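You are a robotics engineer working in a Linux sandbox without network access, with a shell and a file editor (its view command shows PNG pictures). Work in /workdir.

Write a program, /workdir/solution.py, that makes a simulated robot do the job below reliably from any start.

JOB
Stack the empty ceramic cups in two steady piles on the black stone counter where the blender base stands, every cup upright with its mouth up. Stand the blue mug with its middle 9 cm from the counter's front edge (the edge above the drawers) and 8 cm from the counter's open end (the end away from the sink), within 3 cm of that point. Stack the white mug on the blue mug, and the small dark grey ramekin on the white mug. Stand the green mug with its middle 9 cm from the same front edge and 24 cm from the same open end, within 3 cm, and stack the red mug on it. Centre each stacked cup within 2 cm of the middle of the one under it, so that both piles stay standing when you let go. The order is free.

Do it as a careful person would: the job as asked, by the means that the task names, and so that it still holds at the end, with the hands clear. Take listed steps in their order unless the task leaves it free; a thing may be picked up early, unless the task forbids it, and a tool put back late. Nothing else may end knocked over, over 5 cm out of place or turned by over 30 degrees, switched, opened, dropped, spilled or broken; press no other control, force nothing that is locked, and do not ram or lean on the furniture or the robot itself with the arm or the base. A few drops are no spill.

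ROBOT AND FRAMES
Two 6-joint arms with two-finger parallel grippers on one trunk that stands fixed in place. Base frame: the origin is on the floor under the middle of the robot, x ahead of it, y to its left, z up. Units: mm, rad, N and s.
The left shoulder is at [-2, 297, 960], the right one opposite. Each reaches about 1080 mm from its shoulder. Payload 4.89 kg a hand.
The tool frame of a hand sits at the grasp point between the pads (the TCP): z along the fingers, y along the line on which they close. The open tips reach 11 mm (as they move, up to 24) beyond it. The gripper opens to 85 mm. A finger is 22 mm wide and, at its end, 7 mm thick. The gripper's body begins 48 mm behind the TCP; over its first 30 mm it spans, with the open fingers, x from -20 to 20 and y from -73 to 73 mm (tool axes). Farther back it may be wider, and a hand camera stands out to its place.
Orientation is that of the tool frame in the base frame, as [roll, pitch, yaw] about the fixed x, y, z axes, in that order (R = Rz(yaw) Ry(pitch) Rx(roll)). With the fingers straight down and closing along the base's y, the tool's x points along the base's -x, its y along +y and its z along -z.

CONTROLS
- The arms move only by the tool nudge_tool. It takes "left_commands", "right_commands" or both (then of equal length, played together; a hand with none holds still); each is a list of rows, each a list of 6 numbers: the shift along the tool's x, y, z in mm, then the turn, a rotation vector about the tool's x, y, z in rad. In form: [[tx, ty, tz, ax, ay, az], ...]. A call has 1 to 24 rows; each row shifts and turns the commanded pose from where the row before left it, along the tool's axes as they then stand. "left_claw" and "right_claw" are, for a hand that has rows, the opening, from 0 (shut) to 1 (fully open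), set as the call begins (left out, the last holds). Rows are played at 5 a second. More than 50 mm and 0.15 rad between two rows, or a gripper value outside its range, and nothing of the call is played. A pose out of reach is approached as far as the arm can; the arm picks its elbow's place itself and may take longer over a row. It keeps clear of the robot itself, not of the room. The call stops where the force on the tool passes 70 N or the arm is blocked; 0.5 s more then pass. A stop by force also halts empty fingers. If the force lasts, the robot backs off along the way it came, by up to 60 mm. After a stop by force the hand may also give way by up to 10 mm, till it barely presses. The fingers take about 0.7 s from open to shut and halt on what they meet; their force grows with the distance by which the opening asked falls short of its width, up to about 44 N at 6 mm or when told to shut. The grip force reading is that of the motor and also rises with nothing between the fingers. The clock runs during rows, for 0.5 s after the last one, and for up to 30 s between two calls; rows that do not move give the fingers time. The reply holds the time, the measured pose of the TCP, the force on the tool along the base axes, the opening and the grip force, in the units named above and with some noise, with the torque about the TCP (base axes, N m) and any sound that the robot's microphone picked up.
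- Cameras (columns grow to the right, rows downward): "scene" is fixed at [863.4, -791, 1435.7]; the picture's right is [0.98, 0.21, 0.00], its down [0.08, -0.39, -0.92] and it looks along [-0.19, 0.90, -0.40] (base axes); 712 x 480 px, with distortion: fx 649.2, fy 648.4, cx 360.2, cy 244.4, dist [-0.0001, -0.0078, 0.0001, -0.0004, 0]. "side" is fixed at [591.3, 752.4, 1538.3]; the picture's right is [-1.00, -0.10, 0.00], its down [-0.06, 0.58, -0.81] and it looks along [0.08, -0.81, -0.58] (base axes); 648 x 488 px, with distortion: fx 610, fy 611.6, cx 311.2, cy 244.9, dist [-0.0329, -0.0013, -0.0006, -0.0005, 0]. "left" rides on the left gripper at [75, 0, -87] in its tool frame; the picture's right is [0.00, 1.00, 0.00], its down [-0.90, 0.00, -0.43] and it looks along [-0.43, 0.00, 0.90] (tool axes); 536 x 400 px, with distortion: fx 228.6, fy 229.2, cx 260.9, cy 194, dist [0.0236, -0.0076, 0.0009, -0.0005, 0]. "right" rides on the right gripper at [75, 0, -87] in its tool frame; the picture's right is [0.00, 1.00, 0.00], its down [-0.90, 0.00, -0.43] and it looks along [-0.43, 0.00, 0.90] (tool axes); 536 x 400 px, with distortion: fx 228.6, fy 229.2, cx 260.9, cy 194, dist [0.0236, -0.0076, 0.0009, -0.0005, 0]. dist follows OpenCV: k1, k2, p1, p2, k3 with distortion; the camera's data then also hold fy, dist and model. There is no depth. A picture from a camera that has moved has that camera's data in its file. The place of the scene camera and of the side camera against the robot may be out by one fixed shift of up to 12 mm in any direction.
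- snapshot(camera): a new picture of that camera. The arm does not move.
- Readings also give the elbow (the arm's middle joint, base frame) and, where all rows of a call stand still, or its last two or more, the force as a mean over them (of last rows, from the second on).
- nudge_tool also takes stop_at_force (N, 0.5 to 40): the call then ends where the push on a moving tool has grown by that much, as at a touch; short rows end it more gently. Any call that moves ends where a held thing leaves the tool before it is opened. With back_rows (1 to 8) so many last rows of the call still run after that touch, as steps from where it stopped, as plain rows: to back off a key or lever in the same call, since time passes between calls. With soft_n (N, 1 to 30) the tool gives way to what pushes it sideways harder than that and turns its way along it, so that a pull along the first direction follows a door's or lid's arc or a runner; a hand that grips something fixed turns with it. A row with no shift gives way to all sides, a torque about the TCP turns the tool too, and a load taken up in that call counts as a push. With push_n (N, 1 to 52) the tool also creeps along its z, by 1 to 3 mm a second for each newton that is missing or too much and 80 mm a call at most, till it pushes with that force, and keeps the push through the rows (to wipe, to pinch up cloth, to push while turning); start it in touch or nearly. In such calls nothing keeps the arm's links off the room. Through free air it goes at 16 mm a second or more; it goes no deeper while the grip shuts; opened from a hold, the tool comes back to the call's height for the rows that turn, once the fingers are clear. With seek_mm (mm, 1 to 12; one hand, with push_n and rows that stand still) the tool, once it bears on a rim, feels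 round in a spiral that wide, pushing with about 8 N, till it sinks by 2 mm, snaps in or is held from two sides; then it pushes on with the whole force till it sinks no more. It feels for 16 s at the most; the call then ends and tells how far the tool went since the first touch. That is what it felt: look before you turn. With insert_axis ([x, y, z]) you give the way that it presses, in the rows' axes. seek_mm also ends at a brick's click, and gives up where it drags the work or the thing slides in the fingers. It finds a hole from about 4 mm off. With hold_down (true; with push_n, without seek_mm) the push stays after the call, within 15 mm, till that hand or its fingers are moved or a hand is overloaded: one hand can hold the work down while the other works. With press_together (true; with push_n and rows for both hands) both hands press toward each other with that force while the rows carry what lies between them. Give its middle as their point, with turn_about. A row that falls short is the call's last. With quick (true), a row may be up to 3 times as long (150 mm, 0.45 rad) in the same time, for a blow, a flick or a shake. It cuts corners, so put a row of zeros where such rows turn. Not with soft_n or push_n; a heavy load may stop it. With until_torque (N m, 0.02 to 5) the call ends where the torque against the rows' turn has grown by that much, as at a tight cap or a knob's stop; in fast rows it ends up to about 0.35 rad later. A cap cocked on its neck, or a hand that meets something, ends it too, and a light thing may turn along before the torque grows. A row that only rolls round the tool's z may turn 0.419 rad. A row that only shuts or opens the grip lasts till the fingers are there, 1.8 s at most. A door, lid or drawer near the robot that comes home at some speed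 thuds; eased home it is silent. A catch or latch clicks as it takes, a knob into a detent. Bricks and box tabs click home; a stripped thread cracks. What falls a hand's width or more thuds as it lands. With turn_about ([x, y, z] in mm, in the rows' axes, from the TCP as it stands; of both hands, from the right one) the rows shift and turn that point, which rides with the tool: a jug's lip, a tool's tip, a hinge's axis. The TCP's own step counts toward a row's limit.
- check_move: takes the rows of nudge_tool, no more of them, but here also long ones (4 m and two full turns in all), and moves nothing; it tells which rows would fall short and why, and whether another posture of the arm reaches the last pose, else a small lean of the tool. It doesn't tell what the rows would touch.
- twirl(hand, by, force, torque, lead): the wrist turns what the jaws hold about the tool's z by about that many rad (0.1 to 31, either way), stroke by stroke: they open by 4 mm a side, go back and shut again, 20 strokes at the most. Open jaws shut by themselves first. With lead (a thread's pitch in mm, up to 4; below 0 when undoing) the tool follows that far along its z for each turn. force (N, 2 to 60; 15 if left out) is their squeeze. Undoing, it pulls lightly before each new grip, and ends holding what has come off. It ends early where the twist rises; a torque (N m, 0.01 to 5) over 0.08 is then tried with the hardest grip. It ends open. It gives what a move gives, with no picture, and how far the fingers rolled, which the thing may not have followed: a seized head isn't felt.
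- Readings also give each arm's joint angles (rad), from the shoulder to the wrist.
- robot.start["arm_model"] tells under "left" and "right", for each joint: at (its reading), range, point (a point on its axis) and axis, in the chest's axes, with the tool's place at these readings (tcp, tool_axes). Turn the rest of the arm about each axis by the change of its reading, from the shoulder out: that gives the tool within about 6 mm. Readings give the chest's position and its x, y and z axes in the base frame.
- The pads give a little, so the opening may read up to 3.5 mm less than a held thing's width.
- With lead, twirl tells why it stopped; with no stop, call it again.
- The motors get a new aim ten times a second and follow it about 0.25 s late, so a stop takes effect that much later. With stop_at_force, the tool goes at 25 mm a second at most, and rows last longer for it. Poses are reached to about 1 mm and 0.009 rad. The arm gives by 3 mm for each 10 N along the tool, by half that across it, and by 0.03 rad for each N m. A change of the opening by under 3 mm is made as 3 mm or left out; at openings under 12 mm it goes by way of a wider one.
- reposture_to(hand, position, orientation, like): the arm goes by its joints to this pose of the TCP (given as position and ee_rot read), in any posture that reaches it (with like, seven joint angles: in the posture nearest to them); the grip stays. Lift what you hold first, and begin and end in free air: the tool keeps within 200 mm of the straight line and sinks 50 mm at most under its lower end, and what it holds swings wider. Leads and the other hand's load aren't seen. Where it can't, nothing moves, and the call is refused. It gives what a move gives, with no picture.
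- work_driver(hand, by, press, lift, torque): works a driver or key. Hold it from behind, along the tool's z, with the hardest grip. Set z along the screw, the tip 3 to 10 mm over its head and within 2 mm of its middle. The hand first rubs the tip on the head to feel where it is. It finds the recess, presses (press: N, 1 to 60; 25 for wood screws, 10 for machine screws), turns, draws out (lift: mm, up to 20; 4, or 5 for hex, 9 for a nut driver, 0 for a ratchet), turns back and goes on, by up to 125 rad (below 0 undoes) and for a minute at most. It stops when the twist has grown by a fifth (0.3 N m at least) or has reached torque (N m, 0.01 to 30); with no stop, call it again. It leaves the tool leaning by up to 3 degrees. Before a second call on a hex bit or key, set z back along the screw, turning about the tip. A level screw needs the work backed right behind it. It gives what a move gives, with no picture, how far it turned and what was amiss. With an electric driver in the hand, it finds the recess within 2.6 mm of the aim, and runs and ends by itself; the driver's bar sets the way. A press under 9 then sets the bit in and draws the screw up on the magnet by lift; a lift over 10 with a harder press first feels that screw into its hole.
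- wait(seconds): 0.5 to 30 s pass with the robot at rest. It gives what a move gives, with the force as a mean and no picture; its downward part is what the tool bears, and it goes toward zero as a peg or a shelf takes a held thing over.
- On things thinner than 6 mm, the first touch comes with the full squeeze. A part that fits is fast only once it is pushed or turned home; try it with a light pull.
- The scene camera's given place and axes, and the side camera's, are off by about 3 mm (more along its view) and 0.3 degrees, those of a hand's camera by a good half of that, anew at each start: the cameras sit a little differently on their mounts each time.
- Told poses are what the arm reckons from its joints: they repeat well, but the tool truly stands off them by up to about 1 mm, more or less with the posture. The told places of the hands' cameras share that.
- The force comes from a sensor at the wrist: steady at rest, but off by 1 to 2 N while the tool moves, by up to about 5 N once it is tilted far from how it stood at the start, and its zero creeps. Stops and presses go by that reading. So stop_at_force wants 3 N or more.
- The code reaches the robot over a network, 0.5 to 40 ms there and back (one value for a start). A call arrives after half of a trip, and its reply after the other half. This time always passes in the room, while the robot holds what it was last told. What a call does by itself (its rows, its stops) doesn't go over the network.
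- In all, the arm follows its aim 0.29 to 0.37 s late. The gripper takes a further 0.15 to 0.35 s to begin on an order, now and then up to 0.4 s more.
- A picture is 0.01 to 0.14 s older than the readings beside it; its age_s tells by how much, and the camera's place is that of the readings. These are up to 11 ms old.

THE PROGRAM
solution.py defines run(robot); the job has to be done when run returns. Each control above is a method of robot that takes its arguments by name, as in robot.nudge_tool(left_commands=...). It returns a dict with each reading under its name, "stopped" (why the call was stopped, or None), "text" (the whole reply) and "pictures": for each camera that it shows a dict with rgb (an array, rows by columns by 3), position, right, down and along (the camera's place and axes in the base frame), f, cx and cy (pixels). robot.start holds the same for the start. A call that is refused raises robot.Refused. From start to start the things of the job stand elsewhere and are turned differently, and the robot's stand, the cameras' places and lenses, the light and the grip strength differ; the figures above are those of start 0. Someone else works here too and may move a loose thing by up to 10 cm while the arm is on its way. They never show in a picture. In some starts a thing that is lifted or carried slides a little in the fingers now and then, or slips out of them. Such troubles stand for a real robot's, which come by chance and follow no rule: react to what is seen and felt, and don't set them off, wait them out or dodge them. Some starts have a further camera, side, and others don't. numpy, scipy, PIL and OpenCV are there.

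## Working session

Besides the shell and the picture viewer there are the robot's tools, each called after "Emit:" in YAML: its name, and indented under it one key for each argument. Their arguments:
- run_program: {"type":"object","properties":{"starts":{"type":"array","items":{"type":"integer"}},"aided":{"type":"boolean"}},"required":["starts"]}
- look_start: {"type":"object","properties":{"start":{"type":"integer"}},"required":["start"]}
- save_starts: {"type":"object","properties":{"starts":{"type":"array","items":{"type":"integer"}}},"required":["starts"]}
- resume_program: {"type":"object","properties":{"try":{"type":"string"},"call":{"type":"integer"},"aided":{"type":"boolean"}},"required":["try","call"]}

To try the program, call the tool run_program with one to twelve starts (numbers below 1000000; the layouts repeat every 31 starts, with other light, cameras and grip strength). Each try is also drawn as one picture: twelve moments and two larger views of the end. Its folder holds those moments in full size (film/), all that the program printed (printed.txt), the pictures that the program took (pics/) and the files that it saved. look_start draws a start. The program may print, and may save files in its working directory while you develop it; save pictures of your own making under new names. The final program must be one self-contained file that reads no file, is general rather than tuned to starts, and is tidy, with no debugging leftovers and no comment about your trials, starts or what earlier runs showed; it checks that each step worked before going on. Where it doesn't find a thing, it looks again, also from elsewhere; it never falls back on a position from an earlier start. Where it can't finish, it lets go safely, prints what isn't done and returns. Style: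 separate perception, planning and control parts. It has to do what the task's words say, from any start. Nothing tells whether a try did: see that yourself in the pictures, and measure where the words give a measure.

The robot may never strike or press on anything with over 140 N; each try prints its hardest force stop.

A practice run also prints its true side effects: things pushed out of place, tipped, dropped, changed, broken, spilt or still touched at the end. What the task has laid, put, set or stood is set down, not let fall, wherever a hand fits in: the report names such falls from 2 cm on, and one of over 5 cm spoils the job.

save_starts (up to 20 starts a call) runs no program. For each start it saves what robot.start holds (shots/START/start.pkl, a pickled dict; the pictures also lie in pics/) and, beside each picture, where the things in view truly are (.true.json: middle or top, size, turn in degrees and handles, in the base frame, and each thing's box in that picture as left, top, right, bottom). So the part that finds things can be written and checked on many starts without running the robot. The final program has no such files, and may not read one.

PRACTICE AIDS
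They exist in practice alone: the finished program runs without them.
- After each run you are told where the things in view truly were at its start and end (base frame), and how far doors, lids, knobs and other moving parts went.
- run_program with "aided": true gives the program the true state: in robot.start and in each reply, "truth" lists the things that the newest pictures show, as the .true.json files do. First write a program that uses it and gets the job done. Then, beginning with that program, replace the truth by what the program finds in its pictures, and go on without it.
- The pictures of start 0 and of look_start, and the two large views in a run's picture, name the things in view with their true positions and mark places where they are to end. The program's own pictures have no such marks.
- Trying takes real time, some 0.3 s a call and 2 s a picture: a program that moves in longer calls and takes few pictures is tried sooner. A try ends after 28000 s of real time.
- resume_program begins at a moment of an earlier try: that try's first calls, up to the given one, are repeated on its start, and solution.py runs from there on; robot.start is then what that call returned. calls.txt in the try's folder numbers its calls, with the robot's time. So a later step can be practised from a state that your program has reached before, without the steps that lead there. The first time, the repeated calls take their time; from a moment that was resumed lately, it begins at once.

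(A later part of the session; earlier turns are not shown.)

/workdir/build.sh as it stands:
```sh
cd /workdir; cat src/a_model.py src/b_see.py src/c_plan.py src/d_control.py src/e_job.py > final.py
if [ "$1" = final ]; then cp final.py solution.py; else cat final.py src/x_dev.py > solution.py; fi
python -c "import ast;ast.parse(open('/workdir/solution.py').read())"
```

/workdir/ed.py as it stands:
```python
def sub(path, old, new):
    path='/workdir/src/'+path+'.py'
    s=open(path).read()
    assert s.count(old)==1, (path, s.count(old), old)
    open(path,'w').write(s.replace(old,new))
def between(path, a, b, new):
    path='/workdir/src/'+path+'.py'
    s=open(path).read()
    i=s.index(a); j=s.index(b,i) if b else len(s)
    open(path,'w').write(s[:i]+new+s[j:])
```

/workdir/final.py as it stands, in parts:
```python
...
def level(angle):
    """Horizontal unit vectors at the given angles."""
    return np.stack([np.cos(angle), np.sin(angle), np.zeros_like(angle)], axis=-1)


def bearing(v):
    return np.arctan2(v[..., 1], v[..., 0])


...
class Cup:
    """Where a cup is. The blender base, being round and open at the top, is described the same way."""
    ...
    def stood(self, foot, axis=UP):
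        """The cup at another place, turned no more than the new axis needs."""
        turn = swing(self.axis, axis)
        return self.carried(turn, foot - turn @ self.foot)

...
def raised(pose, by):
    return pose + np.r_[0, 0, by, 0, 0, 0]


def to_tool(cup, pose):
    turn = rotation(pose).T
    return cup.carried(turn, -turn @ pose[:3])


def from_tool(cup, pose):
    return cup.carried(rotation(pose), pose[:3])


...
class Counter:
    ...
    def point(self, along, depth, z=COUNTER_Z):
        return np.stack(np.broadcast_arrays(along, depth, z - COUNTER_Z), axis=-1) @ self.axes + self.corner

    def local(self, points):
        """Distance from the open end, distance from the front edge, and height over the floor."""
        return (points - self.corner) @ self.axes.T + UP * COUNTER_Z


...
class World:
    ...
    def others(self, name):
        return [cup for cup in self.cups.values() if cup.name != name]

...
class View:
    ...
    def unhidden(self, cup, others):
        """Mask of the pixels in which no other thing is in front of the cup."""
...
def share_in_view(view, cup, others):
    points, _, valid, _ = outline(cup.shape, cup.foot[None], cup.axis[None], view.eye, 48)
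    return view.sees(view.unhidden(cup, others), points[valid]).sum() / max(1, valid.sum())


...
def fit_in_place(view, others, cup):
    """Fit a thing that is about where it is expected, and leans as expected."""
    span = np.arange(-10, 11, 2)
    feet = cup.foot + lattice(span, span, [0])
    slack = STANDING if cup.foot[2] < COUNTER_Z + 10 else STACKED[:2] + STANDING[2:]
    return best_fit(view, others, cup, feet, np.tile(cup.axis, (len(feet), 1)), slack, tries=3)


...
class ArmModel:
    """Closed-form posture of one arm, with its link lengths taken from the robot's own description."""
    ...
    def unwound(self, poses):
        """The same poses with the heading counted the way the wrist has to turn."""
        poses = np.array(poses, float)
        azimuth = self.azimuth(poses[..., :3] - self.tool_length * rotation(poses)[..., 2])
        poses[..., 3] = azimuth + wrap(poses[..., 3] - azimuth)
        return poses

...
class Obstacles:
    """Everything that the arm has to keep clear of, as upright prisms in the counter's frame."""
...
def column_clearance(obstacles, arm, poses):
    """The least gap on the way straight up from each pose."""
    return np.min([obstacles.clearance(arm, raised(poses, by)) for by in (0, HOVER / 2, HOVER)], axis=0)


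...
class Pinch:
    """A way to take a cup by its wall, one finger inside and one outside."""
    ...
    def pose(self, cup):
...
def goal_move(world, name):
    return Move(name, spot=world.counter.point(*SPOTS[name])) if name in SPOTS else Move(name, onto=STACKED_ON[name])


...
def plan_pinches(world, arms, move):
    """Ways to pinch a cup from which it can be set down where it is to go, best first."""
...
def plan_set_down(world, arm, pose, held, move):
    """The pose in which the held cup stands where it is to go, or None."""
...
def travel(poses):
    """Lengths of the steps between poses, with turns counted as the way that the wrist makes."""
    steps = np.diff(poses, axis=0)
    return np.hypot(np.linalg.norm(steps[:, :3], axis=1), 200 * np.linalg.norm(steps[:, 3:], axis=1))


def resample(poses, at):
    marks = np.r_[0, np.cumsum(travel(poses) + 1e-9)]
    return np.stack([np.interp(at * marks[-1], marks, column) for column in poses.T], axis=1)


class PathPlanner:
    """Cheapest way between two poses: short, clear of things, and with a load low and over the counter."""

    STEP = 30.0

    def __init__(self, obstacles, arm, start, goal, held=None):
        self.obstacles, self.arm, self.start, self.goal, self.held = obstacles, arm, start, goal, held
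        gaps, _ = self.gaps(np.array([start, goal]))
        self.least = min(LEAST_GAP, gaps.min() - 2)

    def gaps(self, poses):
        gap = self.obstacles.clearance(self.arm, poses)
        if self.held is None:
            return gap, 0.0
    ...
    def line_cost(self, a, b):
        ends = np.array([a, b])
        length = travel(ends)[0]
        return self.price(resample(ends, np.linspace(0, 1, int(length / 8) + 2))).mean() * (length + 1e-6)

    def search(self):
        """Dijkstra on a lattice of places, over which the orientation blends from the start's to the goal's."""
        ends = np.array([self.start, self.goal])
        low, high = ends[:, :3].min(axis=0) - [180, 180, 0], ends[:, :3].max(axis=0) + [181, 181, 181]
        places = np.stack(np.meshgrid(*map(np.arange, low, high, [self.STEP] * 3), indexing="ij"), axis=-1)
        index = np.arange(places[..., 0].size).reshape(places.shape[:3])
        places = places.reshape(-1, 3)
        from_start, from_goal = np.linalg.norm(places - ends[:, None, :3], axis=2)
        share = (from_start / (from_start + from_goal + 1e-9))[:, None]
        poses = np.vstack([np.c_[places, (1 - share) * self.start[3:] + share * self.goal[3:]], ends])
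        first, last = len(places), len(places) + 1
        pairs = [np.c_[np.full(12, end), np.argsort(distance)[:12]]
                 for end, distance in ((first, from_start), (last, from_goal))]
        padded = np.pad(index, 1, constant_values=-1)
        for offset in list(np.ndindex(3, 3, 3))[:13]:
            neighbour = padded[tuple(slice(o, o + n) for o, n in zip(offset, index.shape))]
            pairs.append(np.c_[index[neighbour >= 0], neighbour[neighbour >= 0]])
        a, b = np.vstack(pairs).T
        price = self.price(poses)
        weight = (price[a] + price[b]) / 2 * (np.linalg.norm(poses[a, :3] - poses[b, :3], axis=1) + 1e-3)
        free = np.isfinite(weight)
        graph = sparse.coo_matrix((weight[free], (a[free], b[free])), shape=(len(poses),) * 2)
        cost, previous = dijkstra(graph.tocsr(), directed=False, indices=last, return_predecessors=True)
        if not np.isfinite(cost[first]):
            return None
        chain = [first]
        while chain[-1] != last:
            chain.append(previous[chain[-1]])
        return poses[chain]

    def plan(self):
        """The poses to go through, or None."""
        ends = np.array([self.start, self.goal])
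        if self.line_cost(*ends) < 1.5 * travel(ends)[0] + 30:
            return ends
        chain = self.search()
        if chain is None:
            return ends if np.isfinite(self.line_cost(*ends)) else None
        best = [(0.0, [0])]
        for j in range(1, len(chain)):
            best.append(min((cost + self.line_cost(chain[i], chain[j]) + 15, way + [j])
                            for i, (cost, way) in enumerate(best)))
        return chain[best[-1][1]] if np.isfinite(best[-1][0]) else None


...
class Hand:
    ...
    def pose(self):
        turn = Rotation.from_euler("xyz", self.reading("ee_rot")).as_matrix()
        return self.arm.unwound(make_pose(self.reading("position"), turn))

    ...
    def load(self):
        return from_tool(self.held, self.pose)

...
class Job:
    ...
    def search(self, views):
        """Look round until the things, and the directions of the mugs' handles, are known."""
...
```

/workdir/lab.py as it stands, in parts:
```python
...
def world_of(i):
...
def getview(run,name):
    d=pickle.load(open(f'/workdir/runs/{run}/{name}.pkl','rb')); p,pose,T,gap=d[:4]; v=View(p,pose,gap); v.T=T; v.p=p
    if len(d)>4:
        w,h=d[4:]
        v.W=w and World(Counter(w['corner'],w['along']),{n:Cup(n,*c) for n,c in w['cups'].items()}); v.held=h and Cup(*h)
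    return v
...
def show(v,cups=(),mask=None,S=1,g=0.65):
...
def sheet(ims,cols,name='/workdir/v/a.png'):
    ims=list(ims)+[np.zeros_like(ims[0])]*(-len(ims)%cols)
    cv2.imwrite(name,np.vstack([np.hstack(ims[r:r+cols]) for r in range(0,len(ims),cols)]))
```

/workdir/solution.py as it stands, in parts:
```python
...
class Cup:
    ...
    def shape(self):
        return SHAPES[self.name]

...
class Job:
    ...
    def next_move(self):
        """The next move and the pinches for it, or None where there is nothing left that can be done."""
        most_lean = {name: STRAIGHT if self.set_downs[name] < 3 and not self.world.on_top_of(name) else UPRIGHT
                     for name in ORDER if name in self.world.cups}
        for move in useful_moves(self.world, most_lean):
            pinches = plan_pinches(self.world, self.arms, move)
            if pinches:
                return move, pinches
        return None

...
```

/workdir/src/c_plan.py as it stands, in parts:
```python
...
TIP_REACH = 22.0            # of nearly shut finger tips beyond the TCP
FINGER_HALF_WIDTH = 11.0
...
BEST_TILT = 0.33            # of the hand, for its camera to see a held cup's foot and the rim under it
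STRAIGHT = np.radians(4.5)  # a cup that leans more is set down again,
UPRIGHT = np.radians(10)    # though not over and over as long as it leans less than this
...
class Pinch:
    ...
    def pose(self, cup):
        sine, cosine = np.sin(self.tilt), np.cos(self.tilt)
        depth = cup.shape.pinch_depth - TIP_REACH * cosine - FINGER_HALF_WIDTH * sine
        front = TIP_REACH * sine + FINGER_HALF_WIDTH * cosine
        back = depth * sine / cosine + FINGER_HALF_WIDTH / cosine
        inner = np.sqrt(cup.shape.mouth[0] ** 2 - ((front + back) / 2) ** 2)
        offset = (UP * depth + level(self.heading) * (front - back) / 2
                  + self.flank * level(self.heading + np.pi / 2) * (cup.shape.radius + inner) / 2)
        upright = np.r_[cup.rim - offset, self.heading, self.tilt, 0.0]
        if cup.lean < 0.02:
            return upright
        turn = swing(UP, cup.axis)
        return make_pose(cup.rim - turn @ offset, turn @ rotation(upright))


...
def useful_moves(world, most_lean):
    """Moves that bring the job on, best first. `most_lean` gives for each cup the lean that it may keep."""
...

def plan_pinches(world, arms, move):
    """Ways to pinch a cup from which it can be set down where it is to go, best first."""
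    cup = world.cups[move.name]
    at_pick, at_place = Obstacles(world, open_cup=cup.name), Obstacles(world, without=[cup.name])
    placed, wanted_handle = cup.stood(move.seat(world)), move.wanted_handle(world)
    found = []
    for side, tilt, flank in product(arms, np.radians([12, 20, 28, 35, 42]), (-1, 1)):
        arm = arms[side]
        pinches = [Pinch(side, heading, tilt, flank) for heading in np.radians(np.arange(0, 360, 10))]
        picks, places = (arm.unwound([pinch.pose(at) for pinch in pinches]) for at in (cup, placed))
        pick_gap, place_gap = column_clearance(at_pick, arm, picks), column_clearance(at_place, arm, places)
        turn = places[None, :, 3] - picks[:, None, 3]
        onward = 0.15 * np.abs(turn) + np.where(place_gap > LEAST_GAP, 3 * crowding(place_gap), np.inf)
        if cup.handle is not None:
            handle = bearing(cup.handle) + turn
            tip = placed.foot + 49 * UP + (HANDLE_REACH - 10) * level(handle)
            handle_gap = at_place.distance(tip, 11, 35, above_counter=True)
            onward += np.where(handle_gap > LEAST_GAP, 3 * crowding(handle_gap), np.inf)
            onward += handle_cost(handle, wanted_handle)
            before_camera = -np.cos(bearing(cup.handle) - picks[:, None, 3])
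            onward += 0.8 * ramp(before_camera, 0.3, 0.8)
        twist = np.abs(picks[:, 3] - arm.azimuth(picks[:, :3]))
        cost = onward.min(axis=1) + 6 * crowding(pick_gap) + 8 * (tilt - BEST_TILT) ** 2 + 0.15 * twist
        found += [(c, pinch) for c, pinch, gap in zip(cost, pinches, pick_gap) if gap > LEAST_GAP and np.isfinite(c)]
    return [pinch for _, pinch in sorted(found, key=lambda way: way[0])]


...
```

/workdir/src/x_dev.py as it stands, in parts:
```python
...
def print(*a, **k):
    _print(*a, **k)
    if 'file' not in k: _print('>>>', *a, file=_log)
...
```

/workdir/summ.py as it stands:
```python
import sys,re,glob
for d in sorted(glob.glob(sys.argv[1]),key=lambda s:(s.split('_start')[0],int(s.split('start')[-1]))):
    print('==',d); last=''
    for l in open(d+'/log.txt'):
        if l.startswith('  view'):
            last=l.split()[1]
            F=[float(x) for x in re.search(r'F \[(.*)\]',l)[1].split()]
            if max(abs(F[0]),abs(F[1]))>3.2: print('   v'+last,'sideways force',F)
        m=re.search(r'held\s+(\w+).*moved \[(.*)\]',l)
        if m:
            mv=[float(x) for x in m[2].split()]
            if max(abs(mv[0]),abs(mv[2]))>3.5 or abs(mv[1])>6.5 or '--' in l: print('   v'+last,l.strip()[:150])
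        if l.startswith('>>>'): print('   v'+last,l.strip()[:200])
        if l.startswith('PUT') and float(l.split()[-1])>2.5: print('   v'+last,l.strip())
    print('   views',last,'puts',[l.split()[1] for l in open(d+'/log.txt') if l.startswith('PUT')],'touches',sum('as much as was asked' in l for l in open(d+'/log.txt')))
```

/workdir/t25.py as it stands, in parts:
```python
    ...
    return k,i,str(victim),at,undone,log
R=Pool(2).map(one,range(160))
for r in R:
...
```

```bash
cd /workdir && cat > t26.py <<'E'
exec(open('lab.py').read())
for i,uv in ((1,(162,444)),(7,(147,446)),(9,(130,444))):
    S=load(i); arms={s:ArmModel(S,s) for s in ('left','right')}; W=world_of(i); C=W.counter; h=level(np.array(np.radians(45.)))[None]
    W.cups['blue']=Cup('blue',C.point(80,90),handles=h); W.cups['white']=Cup('white',C.point(80,90,1003),handles=h)
    W.cups['green']=Cup('green',C.point(240,90),handles=h); W.cups['red']=Cup('red',C.point(240,90,1003),handles=h)
    c=W.cups['ramekin']=Cup('ramekin',C.point(*uv)); m=goal_move(W,'ramekin'); P=plan_pinches(W,arms,m); print(i,len(P))
    W.cups.pop('ramekin')
    for p in P[:8]:
        arm=arms[p.side]; pose=arm.unwound(p.pose(c)); held=to_tool(c,pose); d=plan_set_down(W,arm,pose,held,m)
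        pl=PathPlanner(Obstacles(W),arm,raised(pose,24),raised(d,22),held); ch=pl.search(); pa=pl.plan()
        print('  ',p.side,np.degrees([p.heading,p.tilt,d[3]]).round(),p.flank,'gaps',pl.gaps(np.array([pl.start,pl.goal]))[0],'chain',ch is not None and len(ch),'path',pa is not None and (len(pa),pl.gaps(resample(pa,np.linspace(0,1,100)))[0].min().round(1)), ch is not None and pl.gaps(resample(ch,np.linspace(0,1,200)))[0].min().round(1))
E
python t26.py
```

```text
1 76
   left [320.  20. -40.] -1 gaps [15.31 22.  ] chain 26 path (10, np.float64(5.7)) 5.9
   left [310.  20. -50.] -1 gaps [15.31 22.  ] chain 26 path (9, np.float64(5.7)) 5.7
   left [300.  20. -60.] -1 gaps [15.31 22.  ] chain 16 path (8, np.float64(13.8)) 15.3
   left [310.  28. -50.] -1 gaps [15.31 22.  ] chain 24 path (10, np.float64(10.3)) 5.7
   left [300.  28. -60.] -1 gaps [15.31 22.  ] chain 16 path (9, np.float64(15.3)) 15.3
   left [100.  20. 100.] 1 gaps [15.31 22.  ] chain 21 path (8, np.float64(9.5)) 9.2
   left [110.  20. 110.] 1 gaps [15.31 22.  ] chain 21 path (7, np.float64(5.4)) 0.0
   left [120.  20. 120.] 1 gaps [15.31 22.  ] chain 21 path (8, np.float64(6.1)) 7.0
7 80
   left [320.  20. -40.] -1 gaps [13.98 22.  ] chain 26 path (9, np.float64(9.3)) 5.9
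   left [310.  20. -50.] -1 gaps [13.98 22.  ] chain 25 path (9, np.float64(6.2)) 5.7
   left [320.  28. -40.] -1 gaps [13.98 22.  ] chain 25 path (9, np.float64(14.0)) 14.0
   left [300.  20. -60.] -1 gaps [13.98 22.  ] chain 26 path (10, np.float64(5.7)) 5.9
   left [310.  28. -50.] -1 gaps [13.98 22.  ] chain 24 path (10, np.float64(10.7)) 5.7
   left [290.  20. -70.] -1 gaps [13.98 22.  ] chain 16 path (8, np.float64(5.5)) 5.2
   left [300.  28. -60.] -1 gaps [13.98 22.  ] chain 24 path (10, np.float64(6.0)) 5.9
   left [110.  20. 110.] 1 gaps [13.98 22.  ] chain 21 path (9, np.float64(7.8)) 6.0
9 68
   left [320.  20. -40.] -1 gaps [ 9.95 22.  ] chain 27 path (10, np.float64(8.9)) 6.0
   left [310.  20. -50.] -1 gaps [ 9.95 22.  ] chain 26 path (11, np.float64(5.8)) 5.6
   left [320.  28. -40.] -1 gaps [ 9.95 22.  ] chain 26 path (9, np.float64(9.9)) 9.9
   left [300.  20. -60.] -1 gaps [ 9.95 22.  ] chain 27 path (10, np.float64(5.2)) 5.1
   left [310.  28. -50.] -1 gaps [ 9.95 22.  ] chain 16 path (9, np.float64(9.9)) 9.9
   left [300.  28. -60.] -1 gaps [ 9.95 22.  ] chain 16 path (9, np.float64(9.9)) 9.9
   left [ 250.   20. -110.] 1 gaps [ 9.95 22.  ] chain 16 path (9, np.float64(9.9)) 9.9
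   left [120.  20. 120.] 1 gaps [ 9.95 22.  ] chain 19 path (8, np.float64(5.9)) 0.1
```

```bash
cd /workdir && cat > e5.py <<'E'
from ed import *
sub('c_plan','''    STEP = 30.0

''','')
sub('c_plan','''    def search(self):''','''    def search(self, spacing):''')
sub('c_plan','[self.STEP] * 3','[spacing] * 3')
between('c_plan','''    def plan(self):''',None,'''    def straightened(self, chain):
        """The cheapest choice of a chain's poses that can be joined by straight lines, or None."""
        best = [(0.0, [0])]
        for j in range(1, len(chain)):
            best.append(min((cost + self.line_cost(chain[i], chain[j]) + 15, way + [j])
                            for i, (cost, way) in enumerate(best)))
        cost, way = best[-1]
        return chain[way] if np.isfinite(cost) else None

    def plan(self):
        """The poses to go through, or None."""
        ends = np.array([self.start, self.goal])
        direct = self.line_cost(*ends)
        if direct < 1.5 * travel(ends)[0] + 30:
            return ends
        for spacing in (30.0, 21.0):
            chain = self.search(spacing)
            path = None if chain is None else self.straightened(chain)
            if path is not None:
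                return path
        return ends if np.isfinite(direct) else None


''')
E
python e5.py; sed -i 's/R=Pool(2).map(one,range(160))/R=Pool(2).map(one,eval(sys.argv[1]))/' t25.py; time python t25.py '[41,87,109]+list(range(200,320))'
```

```text
(296, 16, 'green', array([474., 427.]), ['green', 'red'], ['red aside'])
123 1
real	4m47.873s
user	8m54.110s
sys	0m5.254s
```

```bash
cd /workdir && cat > t27.py <<'E'
exec(open('lab.py').read())
i=16
S=load(i); arms={s:ArmModel(S,s) for s in ('left','right')}; W=world_of(i); C=W.counter
g0=W.cups['green']; print(C.local(g0.foot), np.degrees(bearing(g0.handle)))
for n in ('blue','white','red'): W.cups.pop(n)
for tilts in ([12,20,28,35,42],[48],[54]):
  print(tilts)
  for v in range(470,300,-30):
    row=[]
    for u in range(400,580,30):
        c=W.cups['green']=g0.stood(C.point(u,v)); O=Obstacles(W,open_cup='green'); best=-999
        for side,t,f in product(arms,np.radians(tilts),(-1,1)):
            P=arms[side].unwound([Pinch(side,h,t,f).pose(c) for h in np.radians(np.arange(0,360,10))])
            best=max(best,column_clearance(O,arms[side],P).max())
        row.append(int(best))
    print(v,row)
E
python t27.py
```

```text
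[478.76 350.17 914.  ] 75.0
[12, 20, 28, 35, 42]
470 [15, -1, -126, -152, -179, -191]
440 [14, -3, -114, -140, -152, -164]
410 [26, 26, -102, -113, -125, -138]
380 [27, 27, 26, 26, 19, -111]
350 [28, 28, 27, 27, 26, 26]
320 [28, 28, 28, 28, 27, 27]
[48]
470 [8, -5, -111, -138, -165, -177]
440 [23, -4, -19, -126, -138, -150]
410 [23, 23, 23, 17, -111, -123]
380 [23, 23, 23, 23, 23, 23]
350 [23, 23, 23, 23, 23, 23]
320 [23, 23, 23, 23, 23, 23]
[54]
470 [2, -2, -100, -128, -155, -166]
440 [20, 20, -12, -116, -127, -139]
410 [20, 20, 20, 20, -100, -112]
380 [20, 20, 20, 20, 20, 20]
350 [20, 20, 20, 20, 20, 20]
320 [20, 20, 20, 20, 20, 20]
```

```bash
cd /workdir && cat > e6.py <<'E'
from ed import *
sub('c_plan','''STRAIGHT = np.radians(4.5)''','''TILTS = np.radians([12, 20, 28, 35, 42])        # at which the fingers can go their full depth into a cup
FAR_TILTS = np.radians([48, 54])                # which reach farther, with a shallower pinch
STRAIGHT = np.radians(4.5)''')
sub('c_plan','''        depth = cup.shape.pinch_depth - TIP_REACH * cosine - FINGER_HALF_WIDTH * sine
''','''        tips = cup.shape.pinch_depth * (1 - 1.5 * max(0.0, self.tilt - TILTS[-1]))
        depth = tips - TIP_REACH * cosine - FINGER_HALF_WIDTH * sine
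''')
sub('c_plan','def plan_pinches(world, arms, move):','def plan_pinches(world, arms, move, tilts=TILTS):')
sub('c_plan','product(arms, np.radians([12, 20, 28, 35, 42]), (-1, 1))','product(arms, tilts, (-1, 1))')
sub('e_job','''        for move in useful_moves(self.world, most_lean):
            pinches = plan_pinches(self.world, self.arms, move)
''','''        for tilts, move in product((TILTS, FAR_TILTS), useful_moves(self.world, most_lean)):
            pinches = plan_pinches(self.world, self.arms, move, tilts)
''')
E
python e6.py; sh build.sh; sed -n 1,22p src/c_plan.py; cat >> solution.py <<'E'

_pp = plan_pinches
def plan_pinches(world, arms, move, tilts=TILTS):
    forced = dict(blue=FAR_TILTS[:1], green=FAR_TILTS[1:], red=FAR_TILTS[1:]).get(move.name)
    return (forced is not None and _pp(world, arms, move, forced)) or _pp(world, arms, move, tilts)
E
```

```text
# ======================================================================================
# Planning: what to move next, and the grasps, viewpoints and paths for it
# ======================================================================================

TIP_REACH = 22.0            # of nearly shut finger tips beyond the TCP
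FINGER_HALF_WIDTH = 11.0
APPROACH_GAP = 50.0         # between the fingers while they go over a rim
HOVER = 75.0                # from a pinch up to the pose from which the hand looks at the cup
CARRY_HEIGHT = 22.0         # of a carried cup over what is under it
LEAST_GAP = 5.0             # to anything that is not to be touched
BEST_TILT = 0.33            # of the hand, for its camera to see a held cup's foot and the rim under it
TILTS = np.radians([12, 20, 28, 35, 42])        # at which the fingers can go their full depth into a cup
FAR_TILTS = np.radians([48, 54])                # which reach farther, with a shallower pinch
STRAIGHT = np.radians(4.5)  # a cup that leans more is set down again,
UPRIGHT = np.radians(10)    # though not over and over as long as it leans less than this

CAMERA = np.array([75.0, 0.0, -87.0])           # in the tool frame
SIGHT = unit(np.array([-0.25, 0.0, 0.97]))      # a line of sight that passes well above the fingers in the picture

# Spheres (x, y, z, radius) in the tool frame.
FINGER_SPHERES = np.array([(0, side * y, z, r) for side in (-1, 1) for y, z, r in ((30, 8, 13), (36, -18, 19))], float)
HAND_SPHERES = np.array([(0, -46, -62, 28), (0, 46, -62, 28), (0, 0, -82, 36), (0, 0, -120, 46), (0, 0, -165, 42),
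```

Emit:
run_program:
  starts: [47,66,71]
  aided: true

```text
start 47: the program ran to its end; ended at 322 s after 141 calls; force stops 0; side effects: none; picture: runs/013_start47/film.png
truly, at the start (base frame, mm): mug middle [794.0, -29.0, 960.0], turned -20.0 degrees; left counter top [757.0, 78.0, 914.0], turned -45.0 degrees; mug middle [745.0, -172.0, 960.0], turned 135.0 degrees; ramekin middle [815.0, 391.0, 932.0], turned 18.0 degrees; mug middle [985.0, -45.0, 960.0], turned 135.0 degrees; mug middle [930.0, 61.0, 960.0], turned 135.0 degrees; blender dial middle [601.0, 116.0, 977.0], turned to 0.0 degrees (shut 0.0, open 100.0); blender base middle [679.0, 156.0, 995.0], turned -63.0 degrees
truly, at the end (base frame, mm): mug middle [523.0, 56.0, 960.0], turned 132.0 degrees; left counter top [757.0, 78.0, 914.0], turned -45.0 degrees; mug middle [522.0, 56.0, 1049.0], turned 134.0 degrees; ramekin middle [512.0, 45.0, 1113.0], turned 18.0 degrees; mug middle [637.0, -57.0, 960.0], turned 134.0 degrees; mug middle [637.0, -57.0, 1049.0], turned 132.0 degrees
truly, parts that move: blender dial turns from 0 (shut) to 100 (open) degrees: 0 at the start, 0 to 0 on the way, 0 at the end; corner chest top drawer slides from 0 (shut) to 420 (open) mm: 0 at the start, 0 to 0 on the way, 0 at the end; corner chest second drawer slides from 0 (shut) to 420 (open) mm: 0 at the start, 0 to 0 on the way, 0 at the end; faucet spout turns from -70 (shut) to 70 (open) degrees: -42 at the start, -42 to -42 on the way, -42 at the end; right gym ring turns from -40 (shut) to 40 (open) degrees: 0 at the start, 0 to 0 on the way, 0 at the end
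Done: both piles stand.

start 66: the program ran to its end; ended at 412 s after 161 calls; force stops 0; side effects: none; picture: runs/013_start66/film.png
truly, at the start (base frame, mm): mug middle [825.0, -37.0, 960.0], turned -111.0 degrees; left counter top [757.0, 78.0, 914.0], turned -45.0 degrees; mug middle [763.0, -178.0, 960.0], turned 135.0 degrees; ramekin middle [824.0, 368.0, 932.0], turned 16.0 degrees; mug middle [980.0, -84.0, 960.0], turned 33.0 degrees; mug middle [937.0, 81.0, 960.0], turned 135.0 degrees; blender dial middle [601.0, 116.0, 977.0], turned to 0.0 degrees (shut 0.0, open 100.0); blender base middle [679.0, 156.0, 995.0], turned -63.0 degrees
truly, at the end (base frame, mm): mug middle [522.0, 58.0, 960.0], turned 155.0 degrees; left counter top [757.0, 78.0, 914.0], turned -45.0 degrees; mug middle [526.0, 56.0, 1049.0], turned 139.0 degrees; ramekin middle [824.0, 368.0, 932.0], turned 16.0 degrees; mug middle [641.0, -60.0, 960.0], turned 114.0 degrees; mug middle [639.0, -57.0, 1049.0], turned 129.0 degrees
truly, parts that move: blender dial turns from 0 (shut) to 100 (open) degrees: 0 at the start, 0 to 0 on the way, 0 at the end; corner chest top drawer slides from 0 (shut) to 420 (open) mm: 0 at the start, 0 to 0 on the way, 0 at the end; faucet spout turns from -70 (shut) to 70 (open) degrees: -42 at the start, -42 to -42 on the way, -42 at the end; corner chest second drawer slides from 0 (shut) to 420 (open) mm: 0 at the start, 0 to 0 on the way, 0 at the end; right gym ring turns from -40 (shut) to 40 (open) degrees: 0 at the start, 0 to 0 on the way, 0 at the end
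Not done: these cups are not in their places: blue, white, ramekin

start 71: the program ran to its end; ended at 490 s after 188 calls; force stops 0; side effects: mug tipped; mug was dropped, not set down; picture: runs/013_start71/film.png
truly, at the start (base frame, mm): mug middle [815.0, -16.0, 960.0], turned 135.0 degrees; mug middle [749.0, -142.0, 960.0], turned 135.0 degrees; ramekin middle [747.0, 332.0, 932.0], turned -55.0 degrees; mug middle [983.0, -30.0, 960.0], turned 169.0 degrees; mug middle [931.0, 91.0, 960.0], turned 135.0 degrees; blender dial middle [601.0, 116.0, 977.0], turned to 0.0 degrees (shut 0.0, open 100.0); blender base middle [679.0, 156.0, 995.0], turned -63.0 degrees
truly, at the end (base frame, mm): mug middle [521.0, 60.0, 960.0], turned 153.0 degrees; mug middle [526.0, 57.0, 1049.0], turned 129.0 degrees; ramekin middle [515.0, 47.0, 1113.0], turned -52.0 degrees; mug middle [637.0, -54.0, 960.0], turned 139.0 degrees; mug middle [848.0, -90.0, 941.0], turned 80.0 degrees
truly, parts that move: blender dial turns from 0 (shut) to 100 (open) degrees: 0 at the start, 0 to 0 on the way, 0 at the end; faucet spout turns from -70 (shut) to 70 (open) degrees: -42 at the start, -42 to -42 on the way, -42 at the end; corner chest top drawer slides from 0 (shut) to 420 (open) mm: 0 at the start, 0 to 0 on the way, 0 at the end; corner chest second drawer slides from 0 (shut) to 420 (open) mm: 0 at the start, 0 to 0 on the way, 0 at the end; right gym ring turns from -40 (shut) to 40 (open) degrees: 0 at the start, 0 to 0 on the way, 0 at the end
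Setback: the right arm was stopped: stopped in row 6 (right hand): the held thing left the tool; the commanded pose is now the measured one.
Not done: these cups are not in their places: red
```

```bash
cd /workdir && python summ.py 'runs/013_*'; grep -n "blue\|PUT\|search\|view" runs/013_start66/log.txt | cut -c1-150 | sed -n '55,150p'
```

```text
== runs/013_start47
   v11 held     blue    0.35 (0.81 0.63 0.99) ok [324.6 260.8 936.4] lean 6.7 h1 moved [-8.1 -0.9  9.1]
   v27 held     green   0.54 (0.85 0.89 0.95) ok [479.4 344.6 921.5] lean 4.6 h1 moved [11.9 -1.   8.4]
   v35 held     red     0.55 (0.94 0.79 1.00) ok [367.2 383.9 936.4] lean 1.9 h1 moved [-2.  -2.1  3.6]
   v51 >>> Done: both piles stand.
   views 51 puts ['blue', 'white', 'green', 'red', 'ramekin'] touches 6
== runs/013_start66
   v58 >>> Not done: these cups are not in their places: blue, white, ramekin
   views 58 puts ['blue', 'white', 'green', 'red'] touches 4
== runs/013_start71
   v12 held     blue    0.53 (0.87 0.85 0.98) ok [191.9  81.2 934. ] lean 2.3 h1 moved [-3.5 -0.   5.9]
   v28 held     green   0.49 (0.87 0.78 0.93) ok [478.6 362.5 936.1] lean 0.7 h1 moved [-3.7 -2.9  4.8]
   v30 held     green   0.53 (0.92 0.79 0.99) ok [242.2  94.3 935.5] lean 2.1 h1 moved [-2.2 -1.2  4.5]
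   v37 held     red     0.35 (0.65 0.87 0.97) ok [353.1 407.  922.6] lean 6.2 h1 moved [ 8.8 -8.2 10.4]
   v38 >>> Setback: the right arm was stopped: stopped in row 6 (right hand): the held thing left the tool; the commanded pose is now the measured one.
   v67 >>> Not done: these cups are not in their places: red
   views 67 puts ['blue', 'white', 'green', 'ramekin'] touches 4
137:      anywhere blue    0.00 (0.00 0.00 0.00) -- [ 82.3  90.1 914. ] lean 0.0 h48
140:  view 27 right t=161.7 at [ 234.    56.8 1027.6] [118.4  54.1  -0.4] open 11.1 F [ 1.2  0.9 -2.6]
146:  view 28 right t=166.6 at [ 234.1   56.  1006.8] [117.6  54.7   0.6] open 11.1 F [ 0.7  1.  -1.1]
151:  view 29 right t=172.2 at [ 234.    56.  1081.7] [117.6  54.7   0.6] open 50.5 F [0.6 1.2 0.3]
155:PUT green [239.7  89.3 915.6] lean 0.0
156:search 
158:  view 30 right t=176.9 at [  59.     1.3 1225.8] [30.3 14.8  0.1] open 85.3 F [ 0.5 -0.3  0.4]
159:      anywhere blue    0.18 (0.75 0.36 0.99) ok [ 82.8  90.3 912.6] lean 0.1 h48
164:  view 31 left t=186.6 at [ -22.2   88.8 1138.4] [-44.7  29.9  -0.4] open 85.3 F [-0.4 -0.5  0.8]
165:      anywhere blue    0.20 (0.76 0.39 0.99) ok [ 82.3  88.8 913.5] lean 0.1 h48
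169:  view 32 right t=198.9 at [ 451.6  210.4 1134.1] [75.2 29.8 -0.4] open 85.3 F [ 0.3 -0.2  0.7]
170:      anywhere blue    0.00 (0.00 0.00 0.00) -- [ 505.8  117.2 1080.9] lean 0.0 h48
177:  view 33 right t=203.2 at [ 436.   355.2 1108. ] [60.4 42.3 -0. ] open 85.3 F [0.3 0.1 0.4]
178:      anywhere blue    0.00 (0.00 0.00 0.00) -- [ 466.5  245.9 1030.4] lean 0.0 h48
181:  view 34 right t=207.7 at [ 399.1   16.5 1134.3] [44.7 30.1 -0. ] open 85.3 F [0.4 0.4 1. ]
182:      anywhere blue    0.01 (0.29 0.56 0.44) -- [105.3 121.6 913.6] lean 0.0 h48
186:  view 35 left t=217.8 at [ -30.6  462.7 1133.3] [-29.9  29.9  -0. ] open 85.3 F [-0.6 -0.8  1. ]
187:      anywhere blue    0.00 (0.00 0.00 0.00) -- [-134.1  433.3 1080.2] lean 0.0 h48
191:  view 36 left t=220.7 at [  91.   489.4 1107.8] [-44.7  42.   -0.3] open 85.3 F [-1.  -0.9  1.2]
192:      anywhere blue    0.00 (0.00 0.00 0.00) -- [ -22.2  488.5 1031.1] lean 0.0 h48
197:  view 37 right t=235.2 at [ 436.9  354.7 1108.8] [60.1 41.8 -0.3] open 85.3 F [0.  0.3 0.8]
198:      anywhere blue    0.00 (0.00 0.00 0.00) -- [ 466.   245.4 1031.9] lean 0.0 h48
201:  view 38 right t=241.3 at [ 353.4  147.  1153.2] [-75.1  14.9   0.3] open 85.3 F [ 0.  -0.3 -0.1]
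202:      anywhere blue    0.00 (0.00 0.00 0.00) -- [ 270.4  194.5 1126.5] lean 0.0 h48
205:  view 39 left t=253.4 at [-188.7  558.1 1191.6] [-59.5  42.1  -0.2] open 85.3 F [-1.2 -1.1  0.9]
206:      anywhere blue    0.14 (0.60 0.40 0.91) ok [ 86.9  85.5 912.5] lean 0.1 h48
210:  view 40 right t=267.1 at [ 386.3  393.  1080.6] [39.7 54.   0.3] open 50.5 F [-0.2 -0.4  0.6]
214:  view 41 right t=270.6 at [ 386.9  394.1 1050. ] [39.7 54.   0.3] open 50.5 F [ 0.3 -0.3  0.9]
218:  view 42 right t=274.6 at [ 385.7  394.5 1005.5] [40.6 54.2 -0.8] open 50.5 F [ 0.4 -0.7  0.8]
220:  view 43 right t=279.6 at [ 386.1  395.4 1029.8] [40.4 54.2 -0.7] open 10.0 F [-0.2 -0.5 -3.1]
225:  view 44 right t=288.5 at [ 349.5  157.2 1125.1] [40.4 55.  -0.4] open 10.0 F [ 0.6 -0.4 -2.5]
229:  view 45 right t=292.7 at [ 273.6   81.2 1121.2] [40.6 54.1 -0.7] open 10.0 F [ 0.4 -0.5 -2.8]
238:  view 46 right t=301.9 at [ 273.2   81.7 1095.4] [40.5 54.6 -0.5] open 10.0 F [ 0.2 -0.1 -2.4]
245:  view 47 right t=307.6 at [ 273.6   81.5 1170.8] [40.7 54.7 -0.8] open 50.0 F [-0.1 -0.4 -0.1]
248:PUT red [ 239.5   90.  1004.7] lean 0.8
249:search 
251:  view 48 right t=311.9 at [  64.    -3.4 1226.6] [29.8 15.   0.3] open 85.3 F [ 0.8 -0.4  0.8]
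252:      anywhere blue    0.17 (0.73 0.36 0.99) ok [ 82.7  90.1 913.8] lean 0.0 h48
258:  view 49 left t=322.0 at [ -21.3   90.1 1139. ] [-44.6  30.   -0.2] open 85.3 F [-0.7 -0.4  0.9]
259:      anywhere blue    0.19 (0.75 0.39 0.99) ok [ 81.7  89.2 914.6] lean 0.1 h48
264:  view 50 right t=334.7 at [ 452.8  210.  1134. ] [74.8 30.4 -0. ] open 85.3 F [ 0.5 -0.3  1.5]
265:      anywhere blue    0.00 (0.00 0.00 0.00) -- [ 507.1  116.2 1079.7] lean 0.0 h48
270:  view 51 right t=339.0 at [ 400.    15.9 1133.8] [45.1 30.2 -0. ] open 85.3 F [ 0.2 -0.2  0.5]
271:      anywhere blue    0.00 (0.27 0.29 0.47) -- [ 56.5 139.7 914.5] lean 0.0 h48
275:  view 52 left t=349.2 at [ -29.3  461.1 1133.4] [-30.2  29.9  -0. ] open 85.3 F [-0.3 -0.8  1.1]
276:      anywhere blue    0.00 (0.00 0.00 0.00) -- [-133.2  432.7 1080.2] lean 0.0 h48
280:  view 53 right t=362.4 at [ 437.6  354.  1107.6] [59.6 41.9  0.4] open 85.3 F [ 0.  -0.4  0.6]
281:      anywhere blue    0.00 (0.00 0.00 0.00) -- [ 467.   244.7 1030.7] lean 0.0 h48
283:  view 54 right t=368.5 at [ 352.5  147.6 1153.3] [-74.9  14.9   0. ] open 85.3 F [-0.4 -0.5  0. ]
284:      anywhere blue    0.00 (0.00 0.00 0.00) -- [ 269.7  195.4 1126.7] lean 0.0 h48
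289:  view 55 left t=381.5 at [-187.9  558.  1191.2] [-59.9  42.3  -0.2] open 85.3 F [-0.9 -0.8  0.6]
290:      anywhere blue    0.14 (0.59 0.40 0.92) ok [ 86.8  85.5 912. ] lean 0.0 h48
294:  view 56 left t=386.5 at [  55.8  388.2 1149. ] [-14.9  41.8   0.1] open 85.3 F [-0.5 -0.2  1.5]
295:      anywhere blue    0.00 (0.00 0.00 0.00) -- [ -41.3  329.9 1072.9] lean 0.0 h48
300:  view 57 right t=400.9 at [ 435.4  355.8 1109. ] [60.1 42.2  0. ] open 85.3 F [ 0.5 -0.3  1. ]
301:      anywhere blue    0.00 (0.00 0.00 0.00) -- [ 465.3  246.2 1031.6] lean 0.0 h48
304:  view 58 right t=406.0 at [ 218.3   52.2 1201.5] [15.  14.9 -0.1] open 85.3 F [ 0.4 -0.9  0.5]
305:      anywhere blue    0.16 (0.66 0.38 0.96) ok [ 83.6  90.4 913.9] lean 0.0 h48
310:search 
313:>>> Not done: these cups are not in their places: blue, white, ramekin
```

```bash
cd /workdir && grep -n -B22 -A22 "left the tool; the" runs/013_start71/log.txt | cut -c1-210 | head -60
```

```text
169-rest left 
170-  view 33 right t=203.7 at [ 233.1   77.9 1137.1] [14.9 15.   0.2] open 85.2 F [ 0.3  0.6 -0.5]
171-      in_place green   0.57 (0.82 1.00 0.98) ok [238.9  90.  913.3] lean 0.3 h26
172-      in_place blender 0.14 (0.48 0.61 0.95) -- [120.5 281.5 913.2] lean 0.4 h0
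173-      anywhere blender 0.17 (0.53 0.62 0.95) ok [120.8 280.9 913.1] lean 0.0 h0
174-      in_place red     0.62 (0.87 1.00 1.00) ok [341.6 395.7 913. ] lean 0.2 h2
175-      in_place blue    0.13 (0.84 0.22 0.97) ok [ 80.3  90.3 911.8] lean 0.2 h2
176-      in_place white   0.29 (0.95 0.41 0.99) ok [  81.7   89.9 1002.4] lean 1.2 h1
177-take red Pinch(side='right', heading=np.float64(0.8726646259971648), tilt=np.float64(0.9424777960769379), flank=1)
178-rest left 
179-  view 34 right t=209.2 at [ 379.7  401.9 1080. ] [49.7 53.7  0.2] open 50.4 F [ 1.7  0.8 -0.1]
180-      in_place red     0.55 (0.94 0.79 0.99) ok [343.9 403.5 913.9] lean 0.1 h1
181-  view 35 right t=212.2 at [ 378.4  404.8 1048.4] [50.  54.2 -0.2] open 50.4 F [1.8 0.6 0. ]
182-      in_place red     0.58 (0.92 0.86 0.98) ok [344.  403.5 914.1] lean 0.2 h1
183-  view 36 right t=215.6 at [ 378.1  405.7 1004.4] [50.5 54.2 -0.2] open 50.4 F [2.5 0.8 0. ]
184-      in_place red     0.55 (0.87 0.88 0.99) ok [344.2 403.4 913. ] lean 0.2 h1
185-  view 37 right t=221.9 at [ 378.1  405.4 1028. ] [50.7 54.1 -0.5] open 6.0 F [1.7 0.5 0. ]
186-      held     red     0.35 (0.65 0.87 0.97) ok [353.1 407.  922.6] lean 6.2 h1 moved [ 8.8 -8.2 10.4]
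187-carry Move(name='red', onto='green', spot=None) 
188-  view 38 right t=231.8 at [ 345.2  174.3 1129.9] [51.6 53.2  7.6] open 6.0 F [ 2.1 -0.4 -3.3]
189-      held     red     0.57 (0.89 0.88 0.99) ok [ 311.8  168.3 1024.5] lean 6.0 h1 moved [2.8 0.2 0.4]
190-      in_place blender 0.16 (0.58 0.48 0.99) ok [122.3 286.9 913. ] lean 0.3 h0
191:   stopped: stopped in row 6 (right hand): the held thing left the tool; the commanded pose is now the measured one [ 318.7  129.8 1157.5] F [1.8 0.4 0.2] open 0.0
192:>>> Setback: the right arm was stopped: stopped in row 6 (right hand): the held thing left the tool; the commanded pose is now the measured one.
193-recover 
194-get_rid_of_load 
195-rise 
196-search 
197-rest left 
198-  view 39 right t=239.7 at [ 256.4   81.8 1159.6] [14.9 15.1  0. ] open 85.2 F [ 0.3  0.6 -0.4]
199-      anywhere red     0.00 (0.00 0.00 0.00) -- [ 208.2    0.1 1132.4] lean 0.0 h48
200-      stacked  red     0.11 (0.38 1.00 0.70) -- [ 237.7   89.8 1001.5] lean 12.1 h48
201-      in_place blender 0.24 (0.54 0.82 0.98) ok [117.6 288.1 909.9] lean 0.4 h0
202-      in_place blue    0.10 (0.78 0.20 0.98) -- [ 80.1  90.7 911.2] lean 0.1 h2
203-      anywhere blue    0.10 (0.76 0.20 0.98) -- [ 81.   90.  914.4] lean 0.1 h48
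204-      in_place white   0.23 (0.97 0.32 0.99) ok [  81.7   89.7 1002.3] lean 1.3 h1
205-      in_place green   0.52 (0.77 1.00 0.97) ok [239.3  90.  913.1] lean 0.3 h2
206-rest left 
207-  view 40 right t=246.2 at [ 338.4   62.9 1139.3] [120.2  30.   -0.1] open 85.2 F [ 0.4 -0.8 -0.1]
208-      anywhere red     0.01 (0.28 0.44 0.64) -- [421.9 187.  913.3] lean 0.0 h48
209-      stacked  red     0.00 (0.00 0.00 0.00) -- [ 239.3   90.  1005.3] lean 0.0 h48
210-      in_place blender 0.18 (0.62 0.50 1.00) ok [116.9 289.4 912.8] lean 0.4 h0
211-      in_place blue    0.15 (0.92 0.23 0.93) ok [ 74.8  94.5 911.2] lean 0.1 h2
212-      in_place white   0.45 (0.70 1.00 0.87) ok [  79.2   93.4 1002.6] lean 1.3 h1
213-      in_place green   0.51 (0.76 1.00 0.93) ok [236.2  94.5 914.2] lean 0.3 h2
214-rest left 
```

View /workdir/runs/013_start71/film.png

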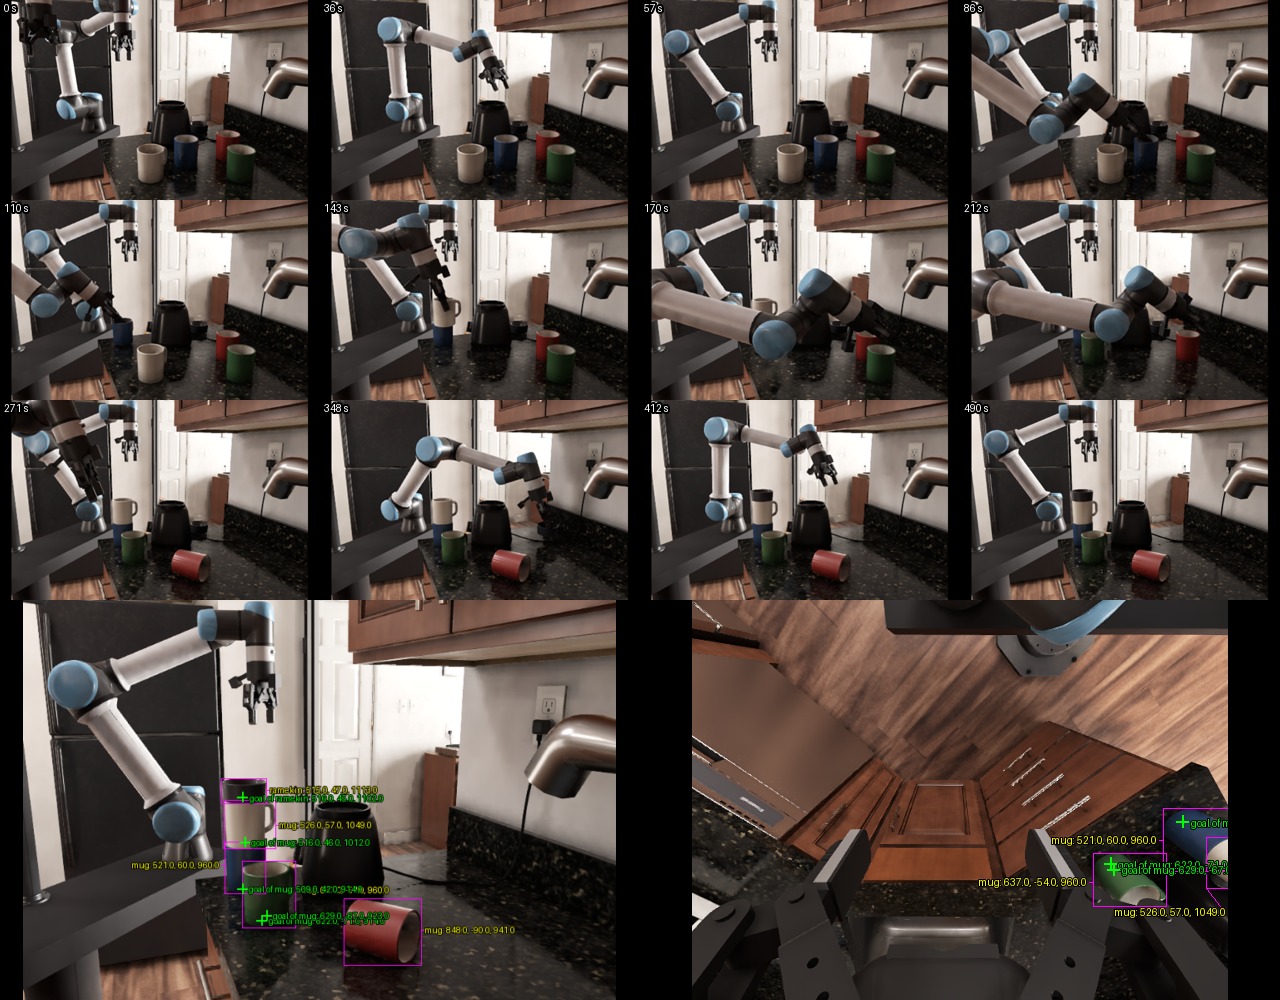

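```bash
cd /workdir && sed -n 126,139p runs/013_start66/log.txt | cut -c1-150; cat > t20.py <<'E'
from lab import *
v=getview('013_start66','v026'); W=v.W; held=from_tool(v.held,v.pose)
O=W.others('blue')+[held]
g=fit_in_place(v,O,W.cups['blue']); print(share_in_view(v,W.cups['blue'],O))
sheet([show(v,[g.cup,W.cups['white']],mask=v.unhidden(W.cups['blue'],O),S=2,g=0.8)],1)
E
python t20.py
```

```text
      held     green   0.46 (0.84 0.78 0.98) ok [481.9 330.9 938.9] lean 1.2 h1 moved [-1.4 -0.   1.3]
      in_place red     0.48 (0.73 1.00 0.99) ok [353.6 397.5 915.6] lean 0.1 h3
      in_place ramekin 0.02 (0.33 0.25 0.98) -- [ 62.8 542.2 914.2] lean 0.1 h0
      anywhere ramekin 0.04 (0.32 0.60 1.00) -- [171.9 547.9 913.7] lean 0.0 h0
carry Move(name='green', onto=None, spot=array([629.3, -67.9, 914. ])) 
  view 26 right t=156.8 at [ 293.6  131.9 1028.4] [97.1 54.6  1.4] open 11.1 F [ 0.9  0.7 -2.2]
      held     green   0.43 (0.80 0.78 0.88) ok [309.2 160.4 936.7] lean 0.8 h1 moved [-0.1  0.2 -0.1]
      in_place blender 0.04 (0.38 0.28 0.96) -- [125.2 279.8 913.1] lean 0.1 h0
      anywhere blender 0.00 (0.00 0.00 0.00) -- [115.  281.7 914. ] lean 0.0 h0
      in_place red     0.23 (0.71 0.50 1.00) ok [353.  396.1 915. ] lean 0.0 h3
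      in_place blue    0.06 (0.31 1.00 0.78) -- [ 83.1  89.6 913.8] lean 0.1 h1
      anywhere blue    0.00 (0.00 0.00 0.00) -- [ 82.3  90.1 914. ] lean 0.0 h48
      in_place white   0.40 (0.82 0.69 0.94) ok [  85.6   89.7 1002.9] lean 1.6 h2
seat Move(name='green', onto=None, spot=array([629.3, -67.9, 914. ])) 
1.0
```

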